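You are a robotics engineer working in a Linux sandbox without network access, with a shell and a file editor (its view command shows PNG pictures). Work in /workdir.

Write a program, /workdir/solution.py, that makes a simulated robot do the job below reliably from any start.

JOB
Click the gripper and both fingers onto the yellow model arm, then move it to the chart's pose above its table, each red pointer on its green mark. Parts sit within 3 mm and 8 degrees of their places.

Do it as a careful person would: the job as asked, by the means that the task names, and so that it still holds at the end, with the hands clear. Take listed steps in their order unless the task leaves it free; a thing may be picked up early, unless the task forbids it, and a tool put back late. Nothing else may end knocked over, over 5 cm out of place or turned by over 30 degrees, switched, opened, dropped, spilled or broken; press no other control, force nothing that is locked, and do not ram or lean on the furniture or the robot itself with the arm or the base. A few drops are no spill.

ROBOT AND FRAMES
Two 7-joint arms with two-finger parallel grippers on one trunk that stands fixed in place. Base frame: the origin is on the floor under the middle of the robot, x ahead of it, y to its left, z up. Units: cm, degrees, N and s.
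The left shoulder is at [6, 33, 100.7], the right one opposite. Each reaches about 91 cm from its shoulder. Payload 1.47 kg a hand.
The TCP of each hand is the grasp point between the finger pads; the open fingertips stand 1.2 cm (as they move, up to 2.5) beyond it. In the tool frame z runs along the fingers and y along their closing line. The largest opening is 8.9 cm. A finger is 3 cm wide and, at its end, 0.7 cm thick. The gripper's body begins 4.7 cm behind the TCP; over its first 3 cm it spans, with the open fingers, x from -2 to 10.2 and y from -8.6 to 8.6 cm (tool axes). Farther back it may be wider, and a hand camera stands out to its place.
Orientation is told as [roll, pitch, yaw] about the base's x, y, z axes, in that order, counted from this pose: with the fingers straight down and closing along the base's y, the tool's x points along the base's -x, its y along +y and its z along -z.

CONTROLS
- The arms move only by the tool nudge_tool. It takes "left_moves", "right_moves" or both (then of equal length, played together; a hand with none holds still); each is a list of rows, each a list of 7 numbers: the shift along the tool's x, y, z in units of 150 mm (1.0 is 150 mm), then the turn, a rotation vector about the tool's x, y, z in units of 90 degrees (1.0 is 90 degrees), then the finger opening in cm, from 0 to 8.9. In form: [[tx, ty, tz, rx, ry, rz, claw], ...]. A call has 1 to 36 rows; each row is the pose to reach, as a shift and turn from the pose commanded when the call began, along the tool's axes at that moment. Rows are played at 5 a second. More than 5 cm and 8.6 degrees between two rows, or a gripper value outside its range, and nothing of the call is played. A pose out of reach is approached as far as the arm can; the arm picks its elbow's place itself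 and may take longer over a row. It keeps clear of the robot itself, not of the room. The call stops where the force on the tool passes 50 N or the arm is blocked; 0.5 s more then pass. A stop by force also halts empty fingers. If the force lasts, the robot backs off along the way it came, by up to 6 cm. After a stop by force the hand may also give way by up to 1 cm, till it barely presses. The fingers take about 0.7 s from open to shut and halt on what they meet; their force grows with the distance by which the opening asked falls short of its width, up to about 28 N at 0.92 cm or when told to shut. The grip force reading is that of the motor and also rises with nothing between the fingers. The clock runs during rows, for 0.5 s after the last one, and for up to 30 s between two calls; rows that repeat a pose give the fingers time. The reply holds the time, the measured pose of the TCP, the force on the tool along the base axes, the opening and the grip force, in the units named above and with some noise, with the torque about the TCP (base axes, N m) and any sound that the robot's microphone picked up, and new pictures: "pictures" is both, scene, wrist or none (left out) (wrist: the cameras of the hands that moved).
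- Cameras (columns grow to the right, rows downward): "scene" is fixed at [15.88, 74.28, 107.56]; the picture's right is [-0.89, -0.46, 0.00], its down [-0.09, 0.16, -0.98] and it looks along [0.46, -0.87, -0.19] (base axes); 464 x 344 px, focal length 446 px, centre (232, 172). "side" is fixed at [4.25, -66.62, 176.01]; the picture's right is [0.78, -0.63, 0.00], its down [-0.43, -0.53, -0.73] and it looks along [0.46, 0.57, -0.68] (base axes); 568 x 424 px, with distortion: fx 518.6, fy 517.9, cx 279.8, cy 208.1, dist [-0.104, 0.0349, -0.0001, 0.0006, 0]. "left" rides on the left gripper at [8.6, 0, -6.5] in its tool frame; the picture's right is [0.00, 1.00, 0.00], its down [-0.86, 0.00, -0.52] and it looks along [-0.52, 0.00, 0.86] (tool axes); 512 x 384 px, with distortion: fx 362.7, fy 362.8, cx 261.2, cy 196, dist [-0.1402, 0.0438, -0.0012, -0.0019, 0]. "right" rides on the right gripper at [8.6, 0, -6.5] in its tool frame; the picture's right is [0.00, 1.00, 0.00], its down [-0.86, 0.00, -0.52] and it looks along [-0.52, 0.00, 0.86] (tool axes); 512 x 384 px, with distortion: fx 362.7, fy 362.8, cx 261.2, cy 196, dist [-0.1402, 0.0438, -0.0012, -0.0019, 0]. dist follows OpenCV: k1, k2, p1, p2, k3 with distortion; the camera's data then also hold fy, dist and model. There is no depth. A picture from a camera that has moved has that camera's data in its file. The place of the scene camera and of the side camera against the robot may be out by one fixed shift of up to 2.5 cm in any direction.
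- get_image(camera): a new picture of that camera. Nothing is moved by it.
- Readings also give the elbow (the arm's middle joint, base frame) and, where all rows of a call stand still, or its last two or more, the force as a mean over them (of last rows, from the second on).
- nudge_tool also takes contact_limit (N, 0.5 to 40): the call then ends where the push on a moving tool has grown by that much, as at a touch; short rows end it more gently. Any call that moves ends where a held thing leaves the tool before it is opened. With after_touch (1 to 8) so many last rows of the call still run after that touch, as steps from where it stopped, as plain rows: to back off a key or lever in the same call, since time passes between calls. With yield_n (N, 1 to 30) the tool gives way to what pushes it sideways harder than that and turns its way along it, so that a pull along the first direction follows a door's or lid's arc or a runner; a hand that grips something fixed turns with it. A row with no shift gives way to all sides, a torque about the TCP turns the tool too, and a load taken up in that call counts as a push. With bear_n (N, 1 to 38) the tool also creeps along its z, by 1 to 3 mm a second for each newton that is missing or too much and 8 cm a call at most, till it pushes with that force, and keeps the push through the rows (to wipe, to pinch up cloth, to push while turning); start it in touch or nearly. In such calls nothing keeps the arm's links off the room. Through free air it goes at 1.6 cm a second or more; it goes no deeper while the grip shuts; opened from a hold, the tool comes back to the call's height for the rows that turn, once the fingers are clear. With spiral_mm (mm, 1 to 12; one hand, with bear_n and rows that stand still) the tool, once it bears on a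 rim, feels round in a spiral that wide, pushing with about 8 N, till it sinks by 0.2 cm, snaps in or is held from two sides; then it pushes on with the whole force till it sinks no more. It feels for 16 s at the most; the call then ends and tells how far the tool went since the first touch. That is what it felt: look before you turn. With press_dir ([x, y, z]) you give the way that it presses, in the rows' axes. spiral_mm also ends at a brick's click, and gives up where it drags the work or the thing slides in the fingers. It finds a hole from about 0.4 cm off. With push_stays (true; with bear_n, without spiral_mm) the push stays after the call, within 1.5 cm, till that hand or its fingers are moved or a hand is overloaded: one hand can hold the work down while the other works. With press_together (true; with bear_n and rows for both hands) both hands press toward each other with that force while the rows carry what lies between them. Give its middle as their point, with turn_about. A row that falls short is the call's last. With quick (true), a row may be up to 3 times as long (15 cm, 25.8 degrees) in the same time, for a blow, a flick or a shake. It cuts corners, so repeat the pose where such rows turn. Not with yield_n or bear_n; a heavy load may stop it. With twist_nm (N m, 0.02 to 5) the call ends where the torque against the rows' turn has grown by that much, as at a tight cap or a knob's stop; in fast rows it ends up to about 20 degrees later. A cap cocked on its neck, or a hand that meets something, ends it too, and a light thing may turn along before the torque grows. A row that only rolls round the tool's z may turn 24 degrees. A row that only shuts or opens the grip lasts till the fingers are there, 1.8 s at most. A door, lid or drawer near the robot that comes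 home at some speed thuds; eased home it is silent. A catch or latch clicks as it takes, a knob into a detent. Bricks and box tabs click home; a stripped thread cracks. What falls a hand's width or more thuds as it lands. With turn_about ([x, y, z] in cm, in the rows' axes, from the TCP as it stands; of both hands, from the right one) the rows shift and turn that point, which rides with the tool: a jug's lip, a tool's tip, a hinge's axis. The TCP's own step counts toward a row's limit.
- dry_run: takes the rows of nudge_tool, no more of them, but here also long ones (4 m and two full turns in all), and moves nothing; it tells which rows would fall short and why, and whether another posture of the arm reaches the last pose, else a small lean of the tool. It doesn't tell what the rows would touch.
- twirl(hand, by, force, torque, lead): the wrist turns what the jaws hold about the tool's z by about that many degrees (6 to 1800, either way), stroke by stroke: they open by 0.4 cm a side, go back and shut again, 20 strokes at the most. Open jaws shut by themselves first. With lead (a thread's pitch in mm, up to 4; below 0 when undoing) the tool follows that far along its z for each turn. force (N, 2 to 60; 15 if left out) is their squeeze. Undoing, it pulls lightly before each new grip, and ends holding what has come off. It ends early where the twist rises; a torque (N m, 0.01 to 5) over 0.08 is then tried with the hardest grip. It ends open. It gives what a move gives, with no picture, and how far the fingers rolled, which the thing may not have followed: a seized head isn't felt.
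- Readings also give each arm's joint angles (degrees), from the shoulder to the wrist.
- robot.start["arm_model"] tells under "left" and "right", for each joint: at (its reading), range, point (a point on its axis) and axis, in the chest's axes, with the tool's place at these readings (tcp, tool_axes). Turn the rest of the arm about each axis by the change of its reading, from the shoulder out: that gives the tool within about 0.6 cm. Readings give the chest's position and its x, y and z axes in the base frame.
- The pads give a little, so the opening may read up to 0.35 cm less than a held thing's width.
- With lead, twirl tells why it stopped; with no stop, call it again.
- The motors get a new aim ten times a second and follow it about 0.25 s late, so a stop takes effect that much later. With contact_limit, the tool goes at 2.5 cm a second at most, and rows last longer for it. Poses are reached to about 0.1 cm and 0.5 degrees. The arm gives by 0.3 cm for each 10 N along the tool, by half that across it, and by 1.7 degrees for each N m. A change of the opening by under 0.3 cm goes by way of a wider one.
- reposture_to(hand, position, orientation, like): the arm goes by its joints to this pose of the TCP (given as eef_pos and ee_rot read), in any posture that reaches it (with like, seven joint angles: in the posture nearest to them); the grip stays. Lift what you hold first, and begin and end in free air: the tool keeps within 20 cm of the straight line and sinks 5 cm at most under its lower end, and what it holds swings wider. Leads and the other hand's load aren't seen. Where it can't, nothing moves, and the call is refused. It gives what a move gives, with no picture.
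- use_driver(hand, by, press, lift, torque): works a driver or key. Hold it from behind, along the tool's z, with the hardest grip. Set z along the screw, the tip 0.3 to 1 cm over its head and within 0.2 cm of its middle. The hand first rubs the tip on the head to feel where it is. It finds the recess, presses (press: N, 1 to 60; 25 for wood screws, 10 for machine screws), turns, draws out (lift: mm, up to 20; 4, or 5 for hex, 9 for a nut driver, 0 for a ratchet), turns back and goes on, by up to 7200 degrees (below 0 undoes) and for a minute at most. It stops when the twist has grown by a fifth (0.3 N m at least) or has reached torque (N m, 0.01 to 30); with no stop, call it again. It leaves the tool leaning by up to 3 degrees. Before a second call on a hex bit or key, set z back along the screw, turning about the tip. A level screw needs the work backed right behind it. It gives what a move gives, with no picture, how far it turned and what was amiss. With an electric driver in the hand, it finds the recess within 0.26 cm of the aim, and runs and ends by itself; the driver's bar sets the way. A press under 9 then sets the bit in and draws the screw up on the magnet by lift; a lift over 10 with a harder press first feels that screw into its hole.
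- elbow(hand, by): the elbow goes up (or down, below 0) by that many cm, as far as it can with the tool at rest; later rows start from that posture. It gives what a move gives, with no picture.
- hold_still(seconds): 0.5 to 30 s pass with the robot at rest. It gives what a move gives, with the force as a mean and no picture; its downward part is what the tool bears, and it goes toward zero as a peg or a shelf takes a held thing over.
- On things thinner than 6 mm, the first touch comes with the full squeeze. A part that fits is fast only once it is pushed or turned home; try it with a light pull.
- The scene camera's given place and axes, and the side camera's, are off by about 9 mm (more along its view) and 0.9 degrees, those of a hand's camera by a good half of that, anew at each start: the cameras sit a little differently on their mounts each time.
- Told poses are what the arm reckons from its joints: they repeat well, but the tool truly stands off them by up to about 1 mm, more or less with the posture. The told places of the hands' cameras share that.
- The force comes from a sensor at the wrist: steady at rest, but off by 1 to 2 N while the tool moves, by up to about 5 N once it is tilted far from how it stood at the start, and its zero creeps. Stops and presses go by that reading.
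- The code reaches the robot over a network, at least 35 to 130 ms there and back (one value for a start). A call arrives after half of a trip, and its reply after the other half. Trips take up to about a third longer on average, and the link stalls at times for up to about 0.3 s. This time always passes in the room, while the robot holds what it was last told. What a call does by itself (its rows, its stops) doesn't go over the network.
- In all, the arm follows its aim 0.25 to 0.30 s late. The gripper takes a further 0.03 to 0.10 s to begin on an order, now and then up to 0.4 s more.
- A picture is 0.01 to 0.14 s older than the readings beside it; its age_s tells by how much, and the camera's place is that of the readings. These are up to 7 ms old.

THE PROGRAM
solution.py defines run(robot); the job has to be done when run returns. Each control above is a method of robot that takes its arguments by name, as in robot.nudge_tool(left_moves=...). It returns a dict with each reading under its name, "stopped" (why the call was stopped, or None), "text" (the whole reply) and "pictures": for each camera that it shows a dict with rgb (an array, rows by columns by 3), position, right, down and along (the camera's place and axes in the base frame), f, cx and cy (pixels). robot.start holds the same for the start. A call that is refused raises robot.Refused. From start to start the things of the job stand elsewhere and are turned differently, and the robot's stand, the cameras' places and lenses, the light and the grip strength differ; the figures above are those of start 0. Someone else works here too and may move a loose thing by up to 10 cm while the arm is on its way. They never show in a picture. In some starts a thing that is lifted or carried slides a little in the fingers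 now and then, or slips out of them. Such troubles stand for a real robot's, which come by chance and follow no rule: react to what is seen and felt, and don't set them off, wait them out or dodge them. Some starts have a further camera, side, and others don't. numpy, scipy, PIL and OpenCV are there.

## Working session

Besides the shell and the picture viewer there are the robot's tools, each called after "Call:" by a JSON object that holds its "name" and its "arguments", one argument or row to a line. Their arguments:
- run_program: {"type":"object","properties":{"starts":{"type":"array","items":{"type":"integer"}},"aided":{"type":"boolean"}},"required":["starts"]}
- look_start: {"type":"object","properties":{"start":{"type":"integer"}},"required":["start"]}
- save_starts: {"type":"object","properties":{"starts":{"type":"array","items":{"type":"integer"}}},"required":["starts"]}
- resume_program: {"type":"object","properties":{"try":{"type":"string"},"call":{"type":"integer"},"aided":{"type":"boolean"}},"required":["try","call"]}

Start 0 reads:
t: 0.0
left_eef_pos: [39.74, 23.72, 109.58]
left_ee_rot: [0.0, -0.1, 0.0]
left_contact_force: [0.0, 0.0, 0.0]
left_ft_torque: [0.0, 0.0, 0.0]
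left_width: 8.88
left_finger_force: 0.0
left_joint angles: [84.0, -42.2, -45.1, 117.7, -28.6, 94.3, -135.0]
left_elbow: [7.88, 50.2, 124.9]
right_eef_pos: [38.02, -9.4, 109.85]
right_ee_rot: [0.0, 0.0, 0.0]
right_contact_force: [0.0, 0.0, 0.0]
right_ft_torque: [0.0, 0.0, 0.0]
right_width: 8.88
right_finger_force: 0.0
right_joint angles: [46.4, -15.6, -8.5, 111.3, -2.3, 84.1, -141.5]
right_elbow: [4.6, -35.59, 130.31]
chest position: [0.01, 0.02, 100.72]
chest axes: [[1.0, 0.0, 0.0], [0.0, 1.0, 0.0], [0.0, 0.0, 1.0]]
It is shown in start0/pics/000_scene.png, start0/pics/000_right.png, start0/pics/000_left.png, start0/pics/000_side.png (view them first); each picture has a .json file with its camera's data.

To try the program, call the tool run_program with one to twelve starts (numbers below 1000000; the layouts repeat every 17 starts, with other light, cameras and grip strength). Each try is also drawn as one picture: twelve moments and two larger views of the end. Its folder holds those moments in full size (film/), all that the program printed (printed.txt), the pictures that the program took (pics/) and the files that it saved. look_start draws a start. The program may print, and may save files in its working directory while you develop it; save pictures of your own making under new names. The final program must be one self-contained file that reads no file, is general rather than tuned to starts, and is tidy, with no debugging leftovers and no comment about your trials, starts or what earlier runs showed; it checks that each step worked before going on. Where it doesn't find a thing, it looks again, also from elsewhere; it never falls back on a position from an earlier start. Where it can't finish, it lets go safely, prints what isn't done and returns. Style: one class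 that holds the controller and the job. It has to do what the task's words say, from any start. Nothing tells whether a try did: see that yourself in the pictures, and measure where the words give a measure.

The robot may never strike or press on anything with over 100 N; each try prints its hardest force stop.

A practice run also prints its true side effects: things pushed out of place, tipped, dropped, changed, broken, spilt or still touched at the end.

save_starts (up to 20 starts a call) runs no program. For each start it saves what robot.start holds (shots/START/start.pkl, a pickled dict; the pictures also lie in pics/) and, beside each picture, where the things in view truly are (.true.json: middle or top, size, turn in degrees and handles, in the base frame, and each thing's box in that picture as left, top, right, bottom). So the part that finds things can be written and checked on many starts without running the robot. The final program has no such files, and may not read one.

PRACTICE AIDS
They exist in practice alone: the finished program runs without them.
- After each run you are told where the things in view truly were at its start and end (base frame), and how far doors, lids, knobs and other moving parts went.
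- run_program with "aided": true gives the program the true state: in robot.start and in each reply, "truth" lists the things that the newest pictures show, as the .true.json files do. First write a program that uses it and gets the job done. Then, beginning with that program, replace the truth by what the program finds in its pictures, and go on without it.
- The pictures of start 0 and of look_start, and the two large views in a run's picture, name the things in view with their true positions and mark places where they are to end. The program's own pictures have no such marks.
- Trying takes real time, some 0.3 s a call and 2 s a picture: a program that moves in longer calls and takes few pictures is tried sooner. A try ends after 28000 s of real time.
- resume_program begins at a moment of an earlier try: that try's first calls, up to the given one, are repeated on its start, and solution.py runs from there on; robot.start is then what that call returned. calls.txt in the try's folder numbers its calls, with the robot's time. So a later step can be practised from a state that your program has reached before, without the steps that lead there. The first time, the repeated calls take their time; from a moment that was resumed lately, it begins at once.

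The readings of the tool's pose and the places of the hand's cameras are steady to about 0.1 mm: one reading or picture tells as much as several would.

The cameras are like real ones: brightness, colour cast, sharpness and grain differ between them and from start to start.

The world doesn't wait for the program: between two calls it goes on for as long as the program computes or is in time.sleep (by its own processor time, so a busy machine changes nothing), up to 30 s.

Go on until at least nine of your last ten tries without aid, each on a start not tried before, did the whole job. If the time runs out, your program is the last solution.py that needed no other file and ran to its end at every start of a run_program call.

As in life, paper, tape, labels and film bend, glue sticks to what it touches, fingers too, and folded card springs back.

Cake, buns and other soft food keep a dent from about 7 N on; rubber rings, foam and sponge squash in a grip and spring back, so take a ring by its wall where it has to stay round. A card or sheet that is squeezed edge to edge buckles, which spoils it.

```bash
cd /workdir; ls -laR . | head -60; cat start0/pics/*.json; nproc; free -g; python3 -c "import cv2, scipy, numpy; print(cv2.__version__, scipy.__version__, numpy.__version__)"
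```

```text
.:
total 16
drwxr-xr-x  4 agent agent 4096 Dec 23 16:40 .
drwxr-xr-x 22 root  root  4096 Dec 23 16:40 ..
drwxr-xr-x  2 agent agent 4096 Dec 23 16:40 pics
drwxr-xr-x  3 agent agent 4096 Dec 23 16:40 start0

./pics:
total 8
drwxr-xr-x 2 agent agent 4096 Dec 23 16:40 .
drwxr-xr-x 4 agent agent 4096 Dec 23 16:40 ..

./start0:
total 12
drwxr-xr-x 3 agent agent 4096 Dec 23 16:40 .
drwxr-xr-x 4 agent agent 4096 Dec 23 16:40 ..
drwxr-xr-x 2 agent agent 4096 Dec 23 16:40 pics

./start0/pics:
total 1144
drwxr-xr-x 2 agent agent   4096 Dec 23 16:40 .
drwxr-xr-x 3 agent agent   4096 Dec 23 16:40 ..
-rw-r--r-- 1 agent agent    272 Jan  1  1970 000_left.json
-rw-r--r-- 1 agent agent 240353 Jan  1  1970 000_left.png
-rw-r--r-- 1 agent agent    275 Jan  1  1970 000_right.json
-rw-r--r-- 1 agent agent 276349 Jan  1  1970 000_right.png
-rw-r--r-- 1 agent agent    197 Jan  1  1970 000_scene.json
-rw-r--r-- 1 agent agent 241983 Jan  1  1970 000_scene.png
-rw-r--r-- 1 agent agent    274 Jan  1  1970 000_side.json
-rw-r--r-- 1 agent agent 377804 Jan  1  1970 000_side.png
{"position": [31.1, 23.77, 115.99], "right": [-0.0006, 1.0, 0.0003], "down": [0.8557, 0.0004, 0.5174], "along": [0.5174, 0.0005, -0.8557], "f": 362.7, "cx": 261.2, "cy": 196.0, "fy": 362.8, "dist": [-0.1402, 0.0438, -0.0012, -0.0019, 0], "model": "radial", "age_s": 0.088}{"position": [29.31, -9.49, 116.29], "right": [0.0004, 1.0, -0.0002], "down": [0.8561, -0.0002, 0.5169], "along": [0.5169, -0.0004, -0.8561], "f": 362.7, "cx": 261.2, "cy": 196.0, "fy": 362.8, "dist": [-0.1402, 0.0438, -0.0012, -0.0019, 0], "model": "radial", "age_s": 0.092}{"position": [15.88, 74.28, 107.56], "right": [-0.8854, -0.4648, 0.0], "down": [-0.0866, 0.1649, -0.9825], "along": [0.4567, -0.8699, -0.1863], "f": 446.0, "cx": 232.0, "cy":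 172.0, "age_s": 0.104}{"position": [4.25, -66.62, 176.01], "right": [0.7777, -0.6286, 0.0], "down": [-0.4288, -0.5306, -0.7312], "along": [0.4596, 0.5687, -0.6822], "f": 518.6, "cx": 279.8, "cy": 208.1, "fy": 517.9, "dist": [-0.104, 0.0349, -0.0001, 0.0006, 0], "model": "radial", "age_s": 0.112}2
               total        used        free      shared  buff/cache   available
Mem:               3           0           3           0           0           3
Swap:              0           0           0
4.12.0 1.16.1 2.3.5
```

View /workdir/start0/pics/000_scene.png

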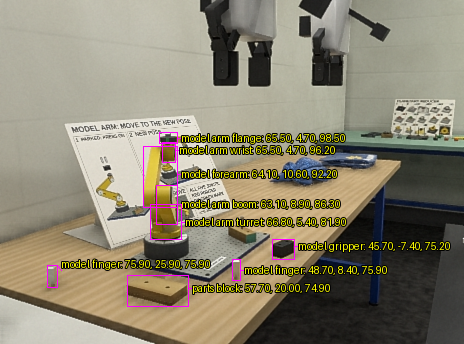

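View /workdir/start0/pics/000_right.png

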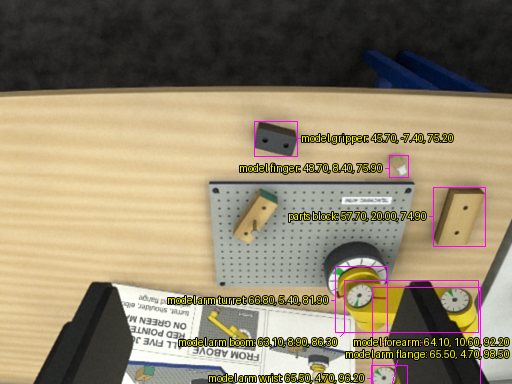

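View /workdir/start0/pics/000_left.png

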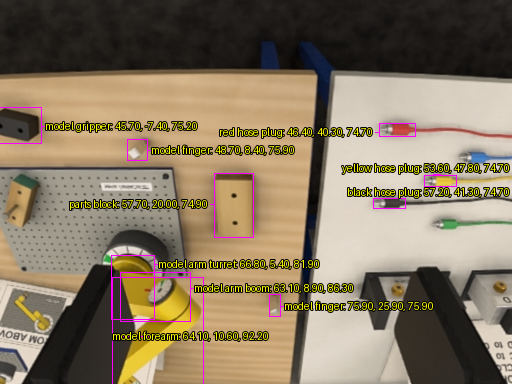

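View /workdir/start0/pics/000_side.png

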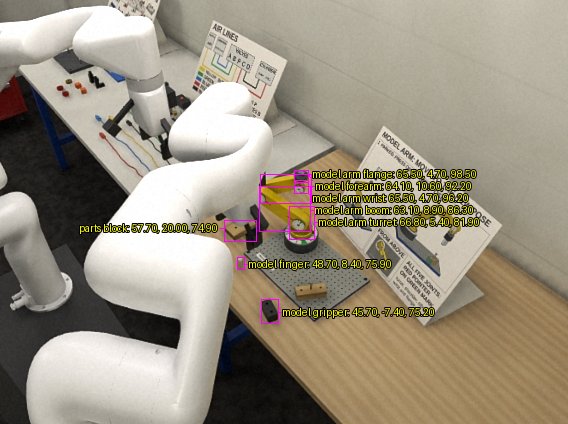

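Call:
{"name": "save_starts", "arguments": {
  "starts": [0,1,2,3,4,5,6,7,8,9,10,11,12,13,14,15,16]
}}

```text
shots/0: start.pkl, pics/000_scene.true.json, pics/000_right.true.json, pics/000_left.true.json, pics/000_side.true.json
shots/1: start.pkl, pics/000_scene.true.json, pics/000_right.true.json, pics/000_left.true.json, pics/000_side.true.json
shots/2: start.pkl, pics/000_scene.true.json, pics/000_right.true.json, pics/000_left.true.json, pics/000_side.true.json
shots/3: start.pkl, pics/000_scene.true.json, pics/000_right.true.json, pics/000_left.true.json, pics/000_side.true.json
shots/4: start.pkl, pics/000_scene.true.json, pics/000_right.true.json, pics/000_left.true.json, pics/000_side.true.json
shots/5: start.pkl, pics/000_scene.true.json, pics/000_right.true.json, pics/000_left.true.json, pics/000_side.true.json
shots/6: start.pkl, pics/000_scene.true.json, pics/000_right.true.json, pics/000_left.true.json, pics/000_side.true.json
shots/7: start.pkl, pics/000_scene.true.json, pics/000_right.true.json, pics/000_left.true.json, pics/000_side.true.json
shots/8: start.pkl, pics/000_scene.true.json, pics/000_right.true.json, pics/000_left.true.json, pics/000_side.true.json
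shots/9: start.pkl, pics/000_scene.true.json, pics/000_right.true.json, pics/000_left.true.json, pics/000_side.true.json
shots/10: start.pkl, pics/000_scene.true.json, pics/000_right.true.json, pics/000_left.true.json, pics/000_side.true.json
shots/11: start.pkl, pics/000_scene.true.json, pics/000_right.true.json, pics/000_left.true.json, pics/000_side.true.json
shots/12: start.pkl, pics/000_scene.true.json, pics/000_right.true.json, pics/000_left.true.json, pics/000_side.true.json
shots/13: start.pkl, pics/000_scene.true.json, pics/000_right.true.json, pics/000_left.true.json, pics/000_side.true.json
shots/14: start.pkl, pics/000_scene.true.json, pics/000_right.true.json, pics/000_left.true.json, pics/000_side.true.json
shots/15: start.pkl, pics/000_scene.true.json, pics/000_right.true.json, pics/000_left.true.json, pics/000_side.true.json
shots/16: start.pkl, pics/000_scene.true.json, pics/000_right.true.json, pics/000_left.true.json, pics/000_side.true.json
```

Call:
{"name": "look_start", "arguments": {
  "start": 1
}}

```text
t: 0.0
left_eef_pos: [50.12, 34.18, 104.23]
left_ee_rot: [0.0, 0.0, 0.1]
left_contact_force: [0.0, 0.0, 0.0]
left_ft_torque: [0.0, 0.0, 0.0]
left_width: 8.88
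left_finger_force: 0.2
left_joint angles: [81.8, -28.4, -68.4, 111.2, -26.5, 81.0, -159.5]
left_elbow: [9.11, 45.79, 127.4]
right_eef_pos: [38.17, -8.75, 109.36]
right_ee_rot: [0.0, 0.0, 0.1]
right_contact_force: [0.0, 0.0, 0.0]
right_ft_torque: [0.0, 0.0, 0.0]
right_width: 8.88
right_finger_force: 0.1
right_joint angles: [44.8, -14.6, -6.6, 111.2, -1.7, 83.3, -141.5]
right_elbow: [4.8, -35.09, 130.38]
chest position: [-0.02, 0.01, 100.71]
chest axes: [[1.0, 0.0004, 0.0], [-0.0004, 1.0, 0.0], [0.0, 0.0, 1.0]]
pictures: runs/002_start1/pics/000_scene.png, runs/002_start1/pics/000_right.png, runs/002_start1/pics/000_left.png, runs/002_start1/pics/000_side.png
```

```bash
cd /workdir; ls shots/0 shots/0/pics; cat shots/0/pics/000_scene.true.json; echo; cat shots/0/pics/000_right.true.json; echo; python3 -c "
import pickle
d=pickle.load(open('shots/0/start.pkl','rb'))
for k,v in d.items():
    if k=='pictures':
        for c,p in v.items(): print(c,{a:(b if a!='rgb' else b.shape) for a,b in p.items()})
    else: print(k,repr(v))
"
```

```text
shots/0:
pics
start.pkl

shots/0/pics:
000_left.json
000_left.png
000_left.true.json
000_right.json
000_right.png
000_right.true.json
000_scene.json
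000_scene.png
000_scene.true.json
000_side.json
000_side.png
000_side.true.json
{"time_s": 0.0, "things": [{"name": "model gripper", "centre": [45.7, -7.4, 75.2], "size": [4.8, 2.6, 2.5], "yaw": -105.0, "tilt": 0, "foot_top_z": [74.0, 76.5], "box": [272, 239, 294, 259]}, {"name": "model finger", "centre": [75.9, 25.9, 75.9], "size": [1.2, 1.2, 3.8], "yaw": -60.0, "tilt": 0, "foot_top_z": [74.0, 77.8], "box": [47, 265, 57, 287]}, {"name": "model finger", "centre": [48.7, 8.4, 75.9], "size": [1.2, 1.2, 3.8], "yaw": 123.0, "tilt": 0, "foot_top_z": [74.0, 77.8], "box": [232, 259, 240, 280]}, {"name": "model forearm", "centre": [64.1, 10.6, 92.2], "moves": "turns", "axis": [0.87, 0.5, 0.0], "pivot": [61.2, 14.2, 89.5], "now": 120.0, "shut_open": [0.0, 120.0], "box": [143, 146, 177, 207]}, {"name": "model arm flange", "centre": [65.5, 4.7, 98.5], "moves": "turns", "axis": [0.0, 0.0, 1.0], "pivot": [65.5, 4.7, 98.9], "now": 0.0, "shut_open": [-30.0, 150.0], "box": [159, 132, 177, 143]}, {"name": "model arm wrist", "centre": [65.5, 4.7, 96.2], "moves": "turns", "axis": [0.87, 0.5, 0.0], "pivot": [66.4, 5.2, 95.5], "now": -60.0, "shut_open": [-90.0, 120.0], "box": [162, 142, 175, 162]}, {"name": "model arm boom", "centre": [63.1, 8.9, 86.3], "moves": "turns", "axis": [0.87, 0.5, 0.0], "pivot": [66.4, 5.2, 83.5], "now": -60.0, "shut_open": [-60.0, 60.0], "box": [156, 185, 177, 224]}, {"name": "red hose plug", "centre": [46.4, 40.3, 74.7], "size": [1.4, 1.4, 4.5], "yaw": -7.0, "tilt": 90, "foot_top_z": [74.0, 75.4]}, {"name": "parts block", "centre": [57.7, 20.0, 74.9], "size": [4.8, 9.0, 1.8], "yaw": -90.0, "tilt": 0, "foot_top_z": [74.0, 75.8], "box": [127, 275, 188, 306]}, {"name": "black hose plug", "centre": [57.2, 41.3, 74.7], "size": [1.4, 1.4, 4.5], "yaw": -7.0, "tilt": 90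, "foot_top_z": [74.0, 75.4]}, {"name": "model arm turret", "centre": [66.8, 5.4, 81.9], "moves": "turns", "axis": [0.0, 0.0, 1.0], "pivot": [66.4, 5.2, 79.0], "now": 30.0, "shut_open": [-120.0, 120.0], "box": [150, 204, 181, 239]}, {"name": "yellow hose plug", "centre": [53.6, 47.8, 74.7], "size": [1.4, 1.4, 4.5], "yaw": -7.0, "tilt": 90, "foot_top_z": [74.0, 75.4]}]}
{"time_s": 0.0, "things": [{"name": "model gripper", "centre": [45.7, -7.4, 75.2], "size": [4.8, 2.6, 2.5], "yaw": -105.0, "tilt": 0, "foot_top_z": [74.0, 76.5], "box": [254, 121, 297, 156]}, {"name": "model finger", "centre": [75.9, 25.9, 75.9], "size": [1.2, 1.2, 3.8], "yaw": -60.0, "tilt": 0, "foot_top_z": [74.0, 77.8]}, {"name": "model finger", "centre": [48.7, 8.4, 75.9], "size": [1.2, 1.2, 3.8], "yaw": 123.0, "tilt": 0, "foot_top_z": [74.0, 77.8], "box": [389, 155, 408, 177]}, {"name": "model forearm", "centre": [64.1, 10.6, 92.2], "moves": "turns", "axis": [0.87, 0.5, 0.0], "pivot": [61.2, 14.2, 89.5], "now": 120.0, "shut_open": [0.0, 120.0], "box": [372, 287, 480, 391]}, {"name": "model arm flange", "centre": [65.5, 4.7, 98.5], "moves": "turns", "axis": [0.0, 0.0, 1.0], "pivot": [65.5, 4.7, 98.9], "now": 0.0, "shut_open": [-30.0, 150.0], "box": [389, 397, 405, 399]}, {"name": "model arm wrist", "centre": [65.5, 4.7, 96.2], "moves": "turns", "axis": [0.87, 0.5, 0.0], "pivot": [66.4, 5.2, 95.5], "now": -60.0, "shut_open": [-90.0, 120.0], "box": [371, 365, 407, 400]}, {"name": "model arm boom", "centre": [63.1, 8.9, 86.3], "moves": "turns", "axis": [0.87, 0.5, 0.0], "pivot": [66.4, 5.2, 83.5], "now": -60.0, "shut_open": [-60.0, 60.0], "box": [344, 280, 478, 332]}, {"name": "red hose plug", "centre": [46.4, 40.3, 74.7], "size": [1.4, 1.4, 4.5], "yaw": -7.0, "tilt": 90, "foot_top_z": [74.0, 75.4]}, {"name":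 "parts block", "centre": [57.7, 20.0, 74.9], "size": [4.8, 9.0, 1.8], "yaw": -90.0, "tilt": 0, "foot_top_z": [74.0, 75.8], "box": [433, 187, 485, 246]}, {"name": "black hose plug", "centre": [57.2, 41.3, 74.7], "size": [1.4, 1.4, 4.5], "yaw": -7.0, "tilt": 90, "foot_top_z": [74.0, 75.4]}, {"name": "model arm turret", "centre": [66.8, 5.4, 81.9], "moves": "turns", "axis": [0.0, 0.0, 1.0], "pivot": [66.4, 5.2, 79.0], "now": 30.0, "shut_open": [-120.0, 120.0], "box": [335, 266, 387, 332]}, {"name": "yellow hose plug", "centre": [53.6, 47.8, 74.7], "size": [1.4, 1.4, 4.5], "yaw": -7.0, "tilt": 90, "foot_top_z": [74.0, 75.4]}]}
stopped None
text 't: 0.0\nleft_eef_pos: [39.74, 23.72, 109.58]\nleft_ee_rot: [0.0, -0.1, 0.0]\nleft_contact_force: [0.0, 0.0, 0.0]\nleft_ft_torque: [0.0, 0.0, 0.0]\nleft_width: 8.88\nleft_finger_force: 0.0\nleft_joint angles: [84.0, -42.2, -45.1, 117.7, -28.6, 94.3, -135.0]\nleft_elbow: [7.88, 50.2, 124.9]\nright_eef_pos: [38.02, -9.4, 109.85]\nright_ee_rot: [0.0, 0.0, 0.0]\nright_contact_force: [0.0, 0.0, 0.0]\nright_ft_torque: [0.0, 0.0, 0.0]\nright_width: 8.88\nright_finger_force: 0.0\nright_joint angles: [46.4, -15.6, -8.5, 111.3, -2.3, 84.1, -141.5]\nright_elbow: [4.6, -35.59, 130.31]\nchest position: [0.01, 0.02, 100.72]\nchest axes: [[1.0, 0.0, 0.0], [0.0, 1.0, 0.0], [0.0, 0.0, 1.0]]'
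t 0.0
left_eef_pos [39.74, 23.72, 109.58]
left_ee_rot [0.0, -0.1, 0.0]
left_contact_force [0.0, 0.0, 0.0]
left_ft_torque [0.0, 0.0, 0.0]
left_width 8.88
left_finger_force 0.0
left_joint angles [84.0, -42.2, -45.1, 117.7, -28.6, 94.3, -135.0]
left_elbow [7.88, 50.2, 124.9]
right_eef_pos [38.02, -9.4, 109.85]
right_ee_rot [0.0, 0.0, 0.0]
right_contact_force [0.0, 0.0, 0.0]
right_ft_torque [0.0, 0.0, 0.0]
right_width 8.88
right_finger_force 0.0
right_joint angles [46.4, -15.6, -8.5, 111.3, -2.3, 84.1, -141.5]
right_elbow [4.6, -35.59, 130.31]
chest position [0.01, 0.02, 100.72]
chest axes [[1.0, 0.0, 0.0], [0.0, 1.0, 0.0], [0.0, 0.0, 1.0]]
scene {'position': array([ 15.88,  74.28, 107.56]), 'right': array([-0.8854, -0.4648,  0.    ]), 'down': array([-0.0866,  0.1649, -0.9825]), 'along': array([ 0.4567, -0.8699, -0.1863]), 'f': 446.0, 'cx': 232.0, 'cy': 172.0, 'age_s': 0.104, 'rgb': (344, 464, 3)}
right {'position': array([ 29.31,  -9.49, 116.29]), 'right': array([ 4.e-04,  1.e+00, -2.e-04]), 'down': array([ 8.561e-01, -2.000e-04,  5.169e-01]), 'along': array([ 5.169e-01, -4.000e-04, -8.561e-01]), 'f': 362.7, 'cx': 261.2, 'cy': 196.0, 'fy': 362.8, 'dist': array([-0.1402,  0.0438, -0.0012, -0.0019,  0.    ]), 'model': 'radial', 'age_s': 0.092, 'rgb': (384, 512, 3)}
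left {'position': array([ 31.1 ,  23.77, 115.99]), 'right': array([-6.e-04,  1.e+00,  3.e-04]), 'down': array([8.557e-01, 4.000e-04, 5.174e-01]), 'along': array([ 5.174e-01,  5.000e-04, -8.557e-01]), 'f': 362.7, 'cx': 261.2, 'cy': 196.0, 'fy': 362.8, 'dist': array([-0.1402,  0.0438, -0.0012, -0.0019,  0.    ]), 'model': 'radial', 'age_s': 0.088, 'rgb': (384, 512, 3)}
side {'position': array([  4.25, -66.62, 176.01]), 'right': array([ 0.7777, -0.6286,  0.    ]), 'down': array([-0.4288, -0.5306, -0.7312]), 'along': array([ 0.4596,  0.5687, -0.6822]), 'f': 518.6, 'cx': 279.8, 'cy': 208.1, 'fy': 517.9, 'dist': array([-1.04e-01,  3.49e-02, -1.00e-04,  6.00e-04,  0.00e+00]), 'model': 'radial', 'age_s': 0.112, 'rgb': (424, 568, 3)}
arm_model {'left': {'at': [83.96, -42.22, -45.11, 117.73, -28.61, 94.27, -134.98], 'range': [[-175.0, 175.0], [-116.0, 118.0], [-175.0, 175.0], [-3.0, 181.0], [-175.0, 175.0], [-95.0, 178.0], [-175.0, 175.0]], 'point': [[6.0, 33.0, 0.0], [6.0, 33.0, 0.0], [3.93, 52.58, 21.7], [7.92, 50.24, 24.19], [34.32, 29.07, 33.55], [34.32, 29.07, 33.55], [39.71, 23.71, 23.86]], 'axis': [[0.0, 0.0, -1.0], [0.9945, 0.1052, 0.0], [0.0707, -0.6683, -0.7405], [0.6466, 0.596, -0.4761], [-0.7052, 0.7051, -0.0752], [0.707, 0.7072, 0.0016], [-0.0017, -0.0006, 1.0]], 'slides': [False, False, False, False, False, False, False], 'tcp': [39.74, 23.72, 8.88], 'tool_axes': [[-1.0, -0.0006, -0.0017], [-0.0006, 1.0, 0.0006], [0.0017, 0.0006, -1.0]]}, 'right': {'at': [46.42, -15.6, -8.46, 111.29, -2.29, 84.12, -141.47], 'range': [[-175.0, 175.0], [-116.0, 118.0], [-175.0, 175.0], [-3.0, 181.0], [-175.0, 175.0], [-95.0, 178.0], [-175.0, 175.0]], 'point': [[6.0, -33.0, 0.0], [6.0, -33.0, 0.0], [0.57, -38.71, 28.22], [4.58, -35.62, 29.62], [32.05, -14.15, 33.83], [32.05, -14.15, 33.83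], [38.0, -9.42, 24.14]], 'axis': [[0.0, 0.0, 1.0], [-0.7245, 0.6893, 0.0], [-0.1854, -0.1948, 0.9632], [-0.6189, 0.7845, 0.0395], [0.7785, 0.6193, -0.1018], [-0.6226, 0.7825, -0.0003], [0.0006, 0.0002, -1.0]], 'slides': [False, False, False, False, False, False, False], 'tcp': [38.01, -9.42, 9.16], 'tool_axes': [[-1.0, 0.0004, -0.0006], [0.0004, 1.0, 0.0002], [0.0006, 0.0002, -1.0]]}}
```

```bash
cd /workdir; mkdir -p tmp; python3 -c "
from PIL import Image
for c in ['scene','right','left','side']:
    im=Image.open(f'shots/0/pics/000_{c}.png'); im.resize((im.width*3,im.height*3),Image.LANCZOS).save(f'tmp/s0_{c}.png')
"
```

```text
(no output)
```

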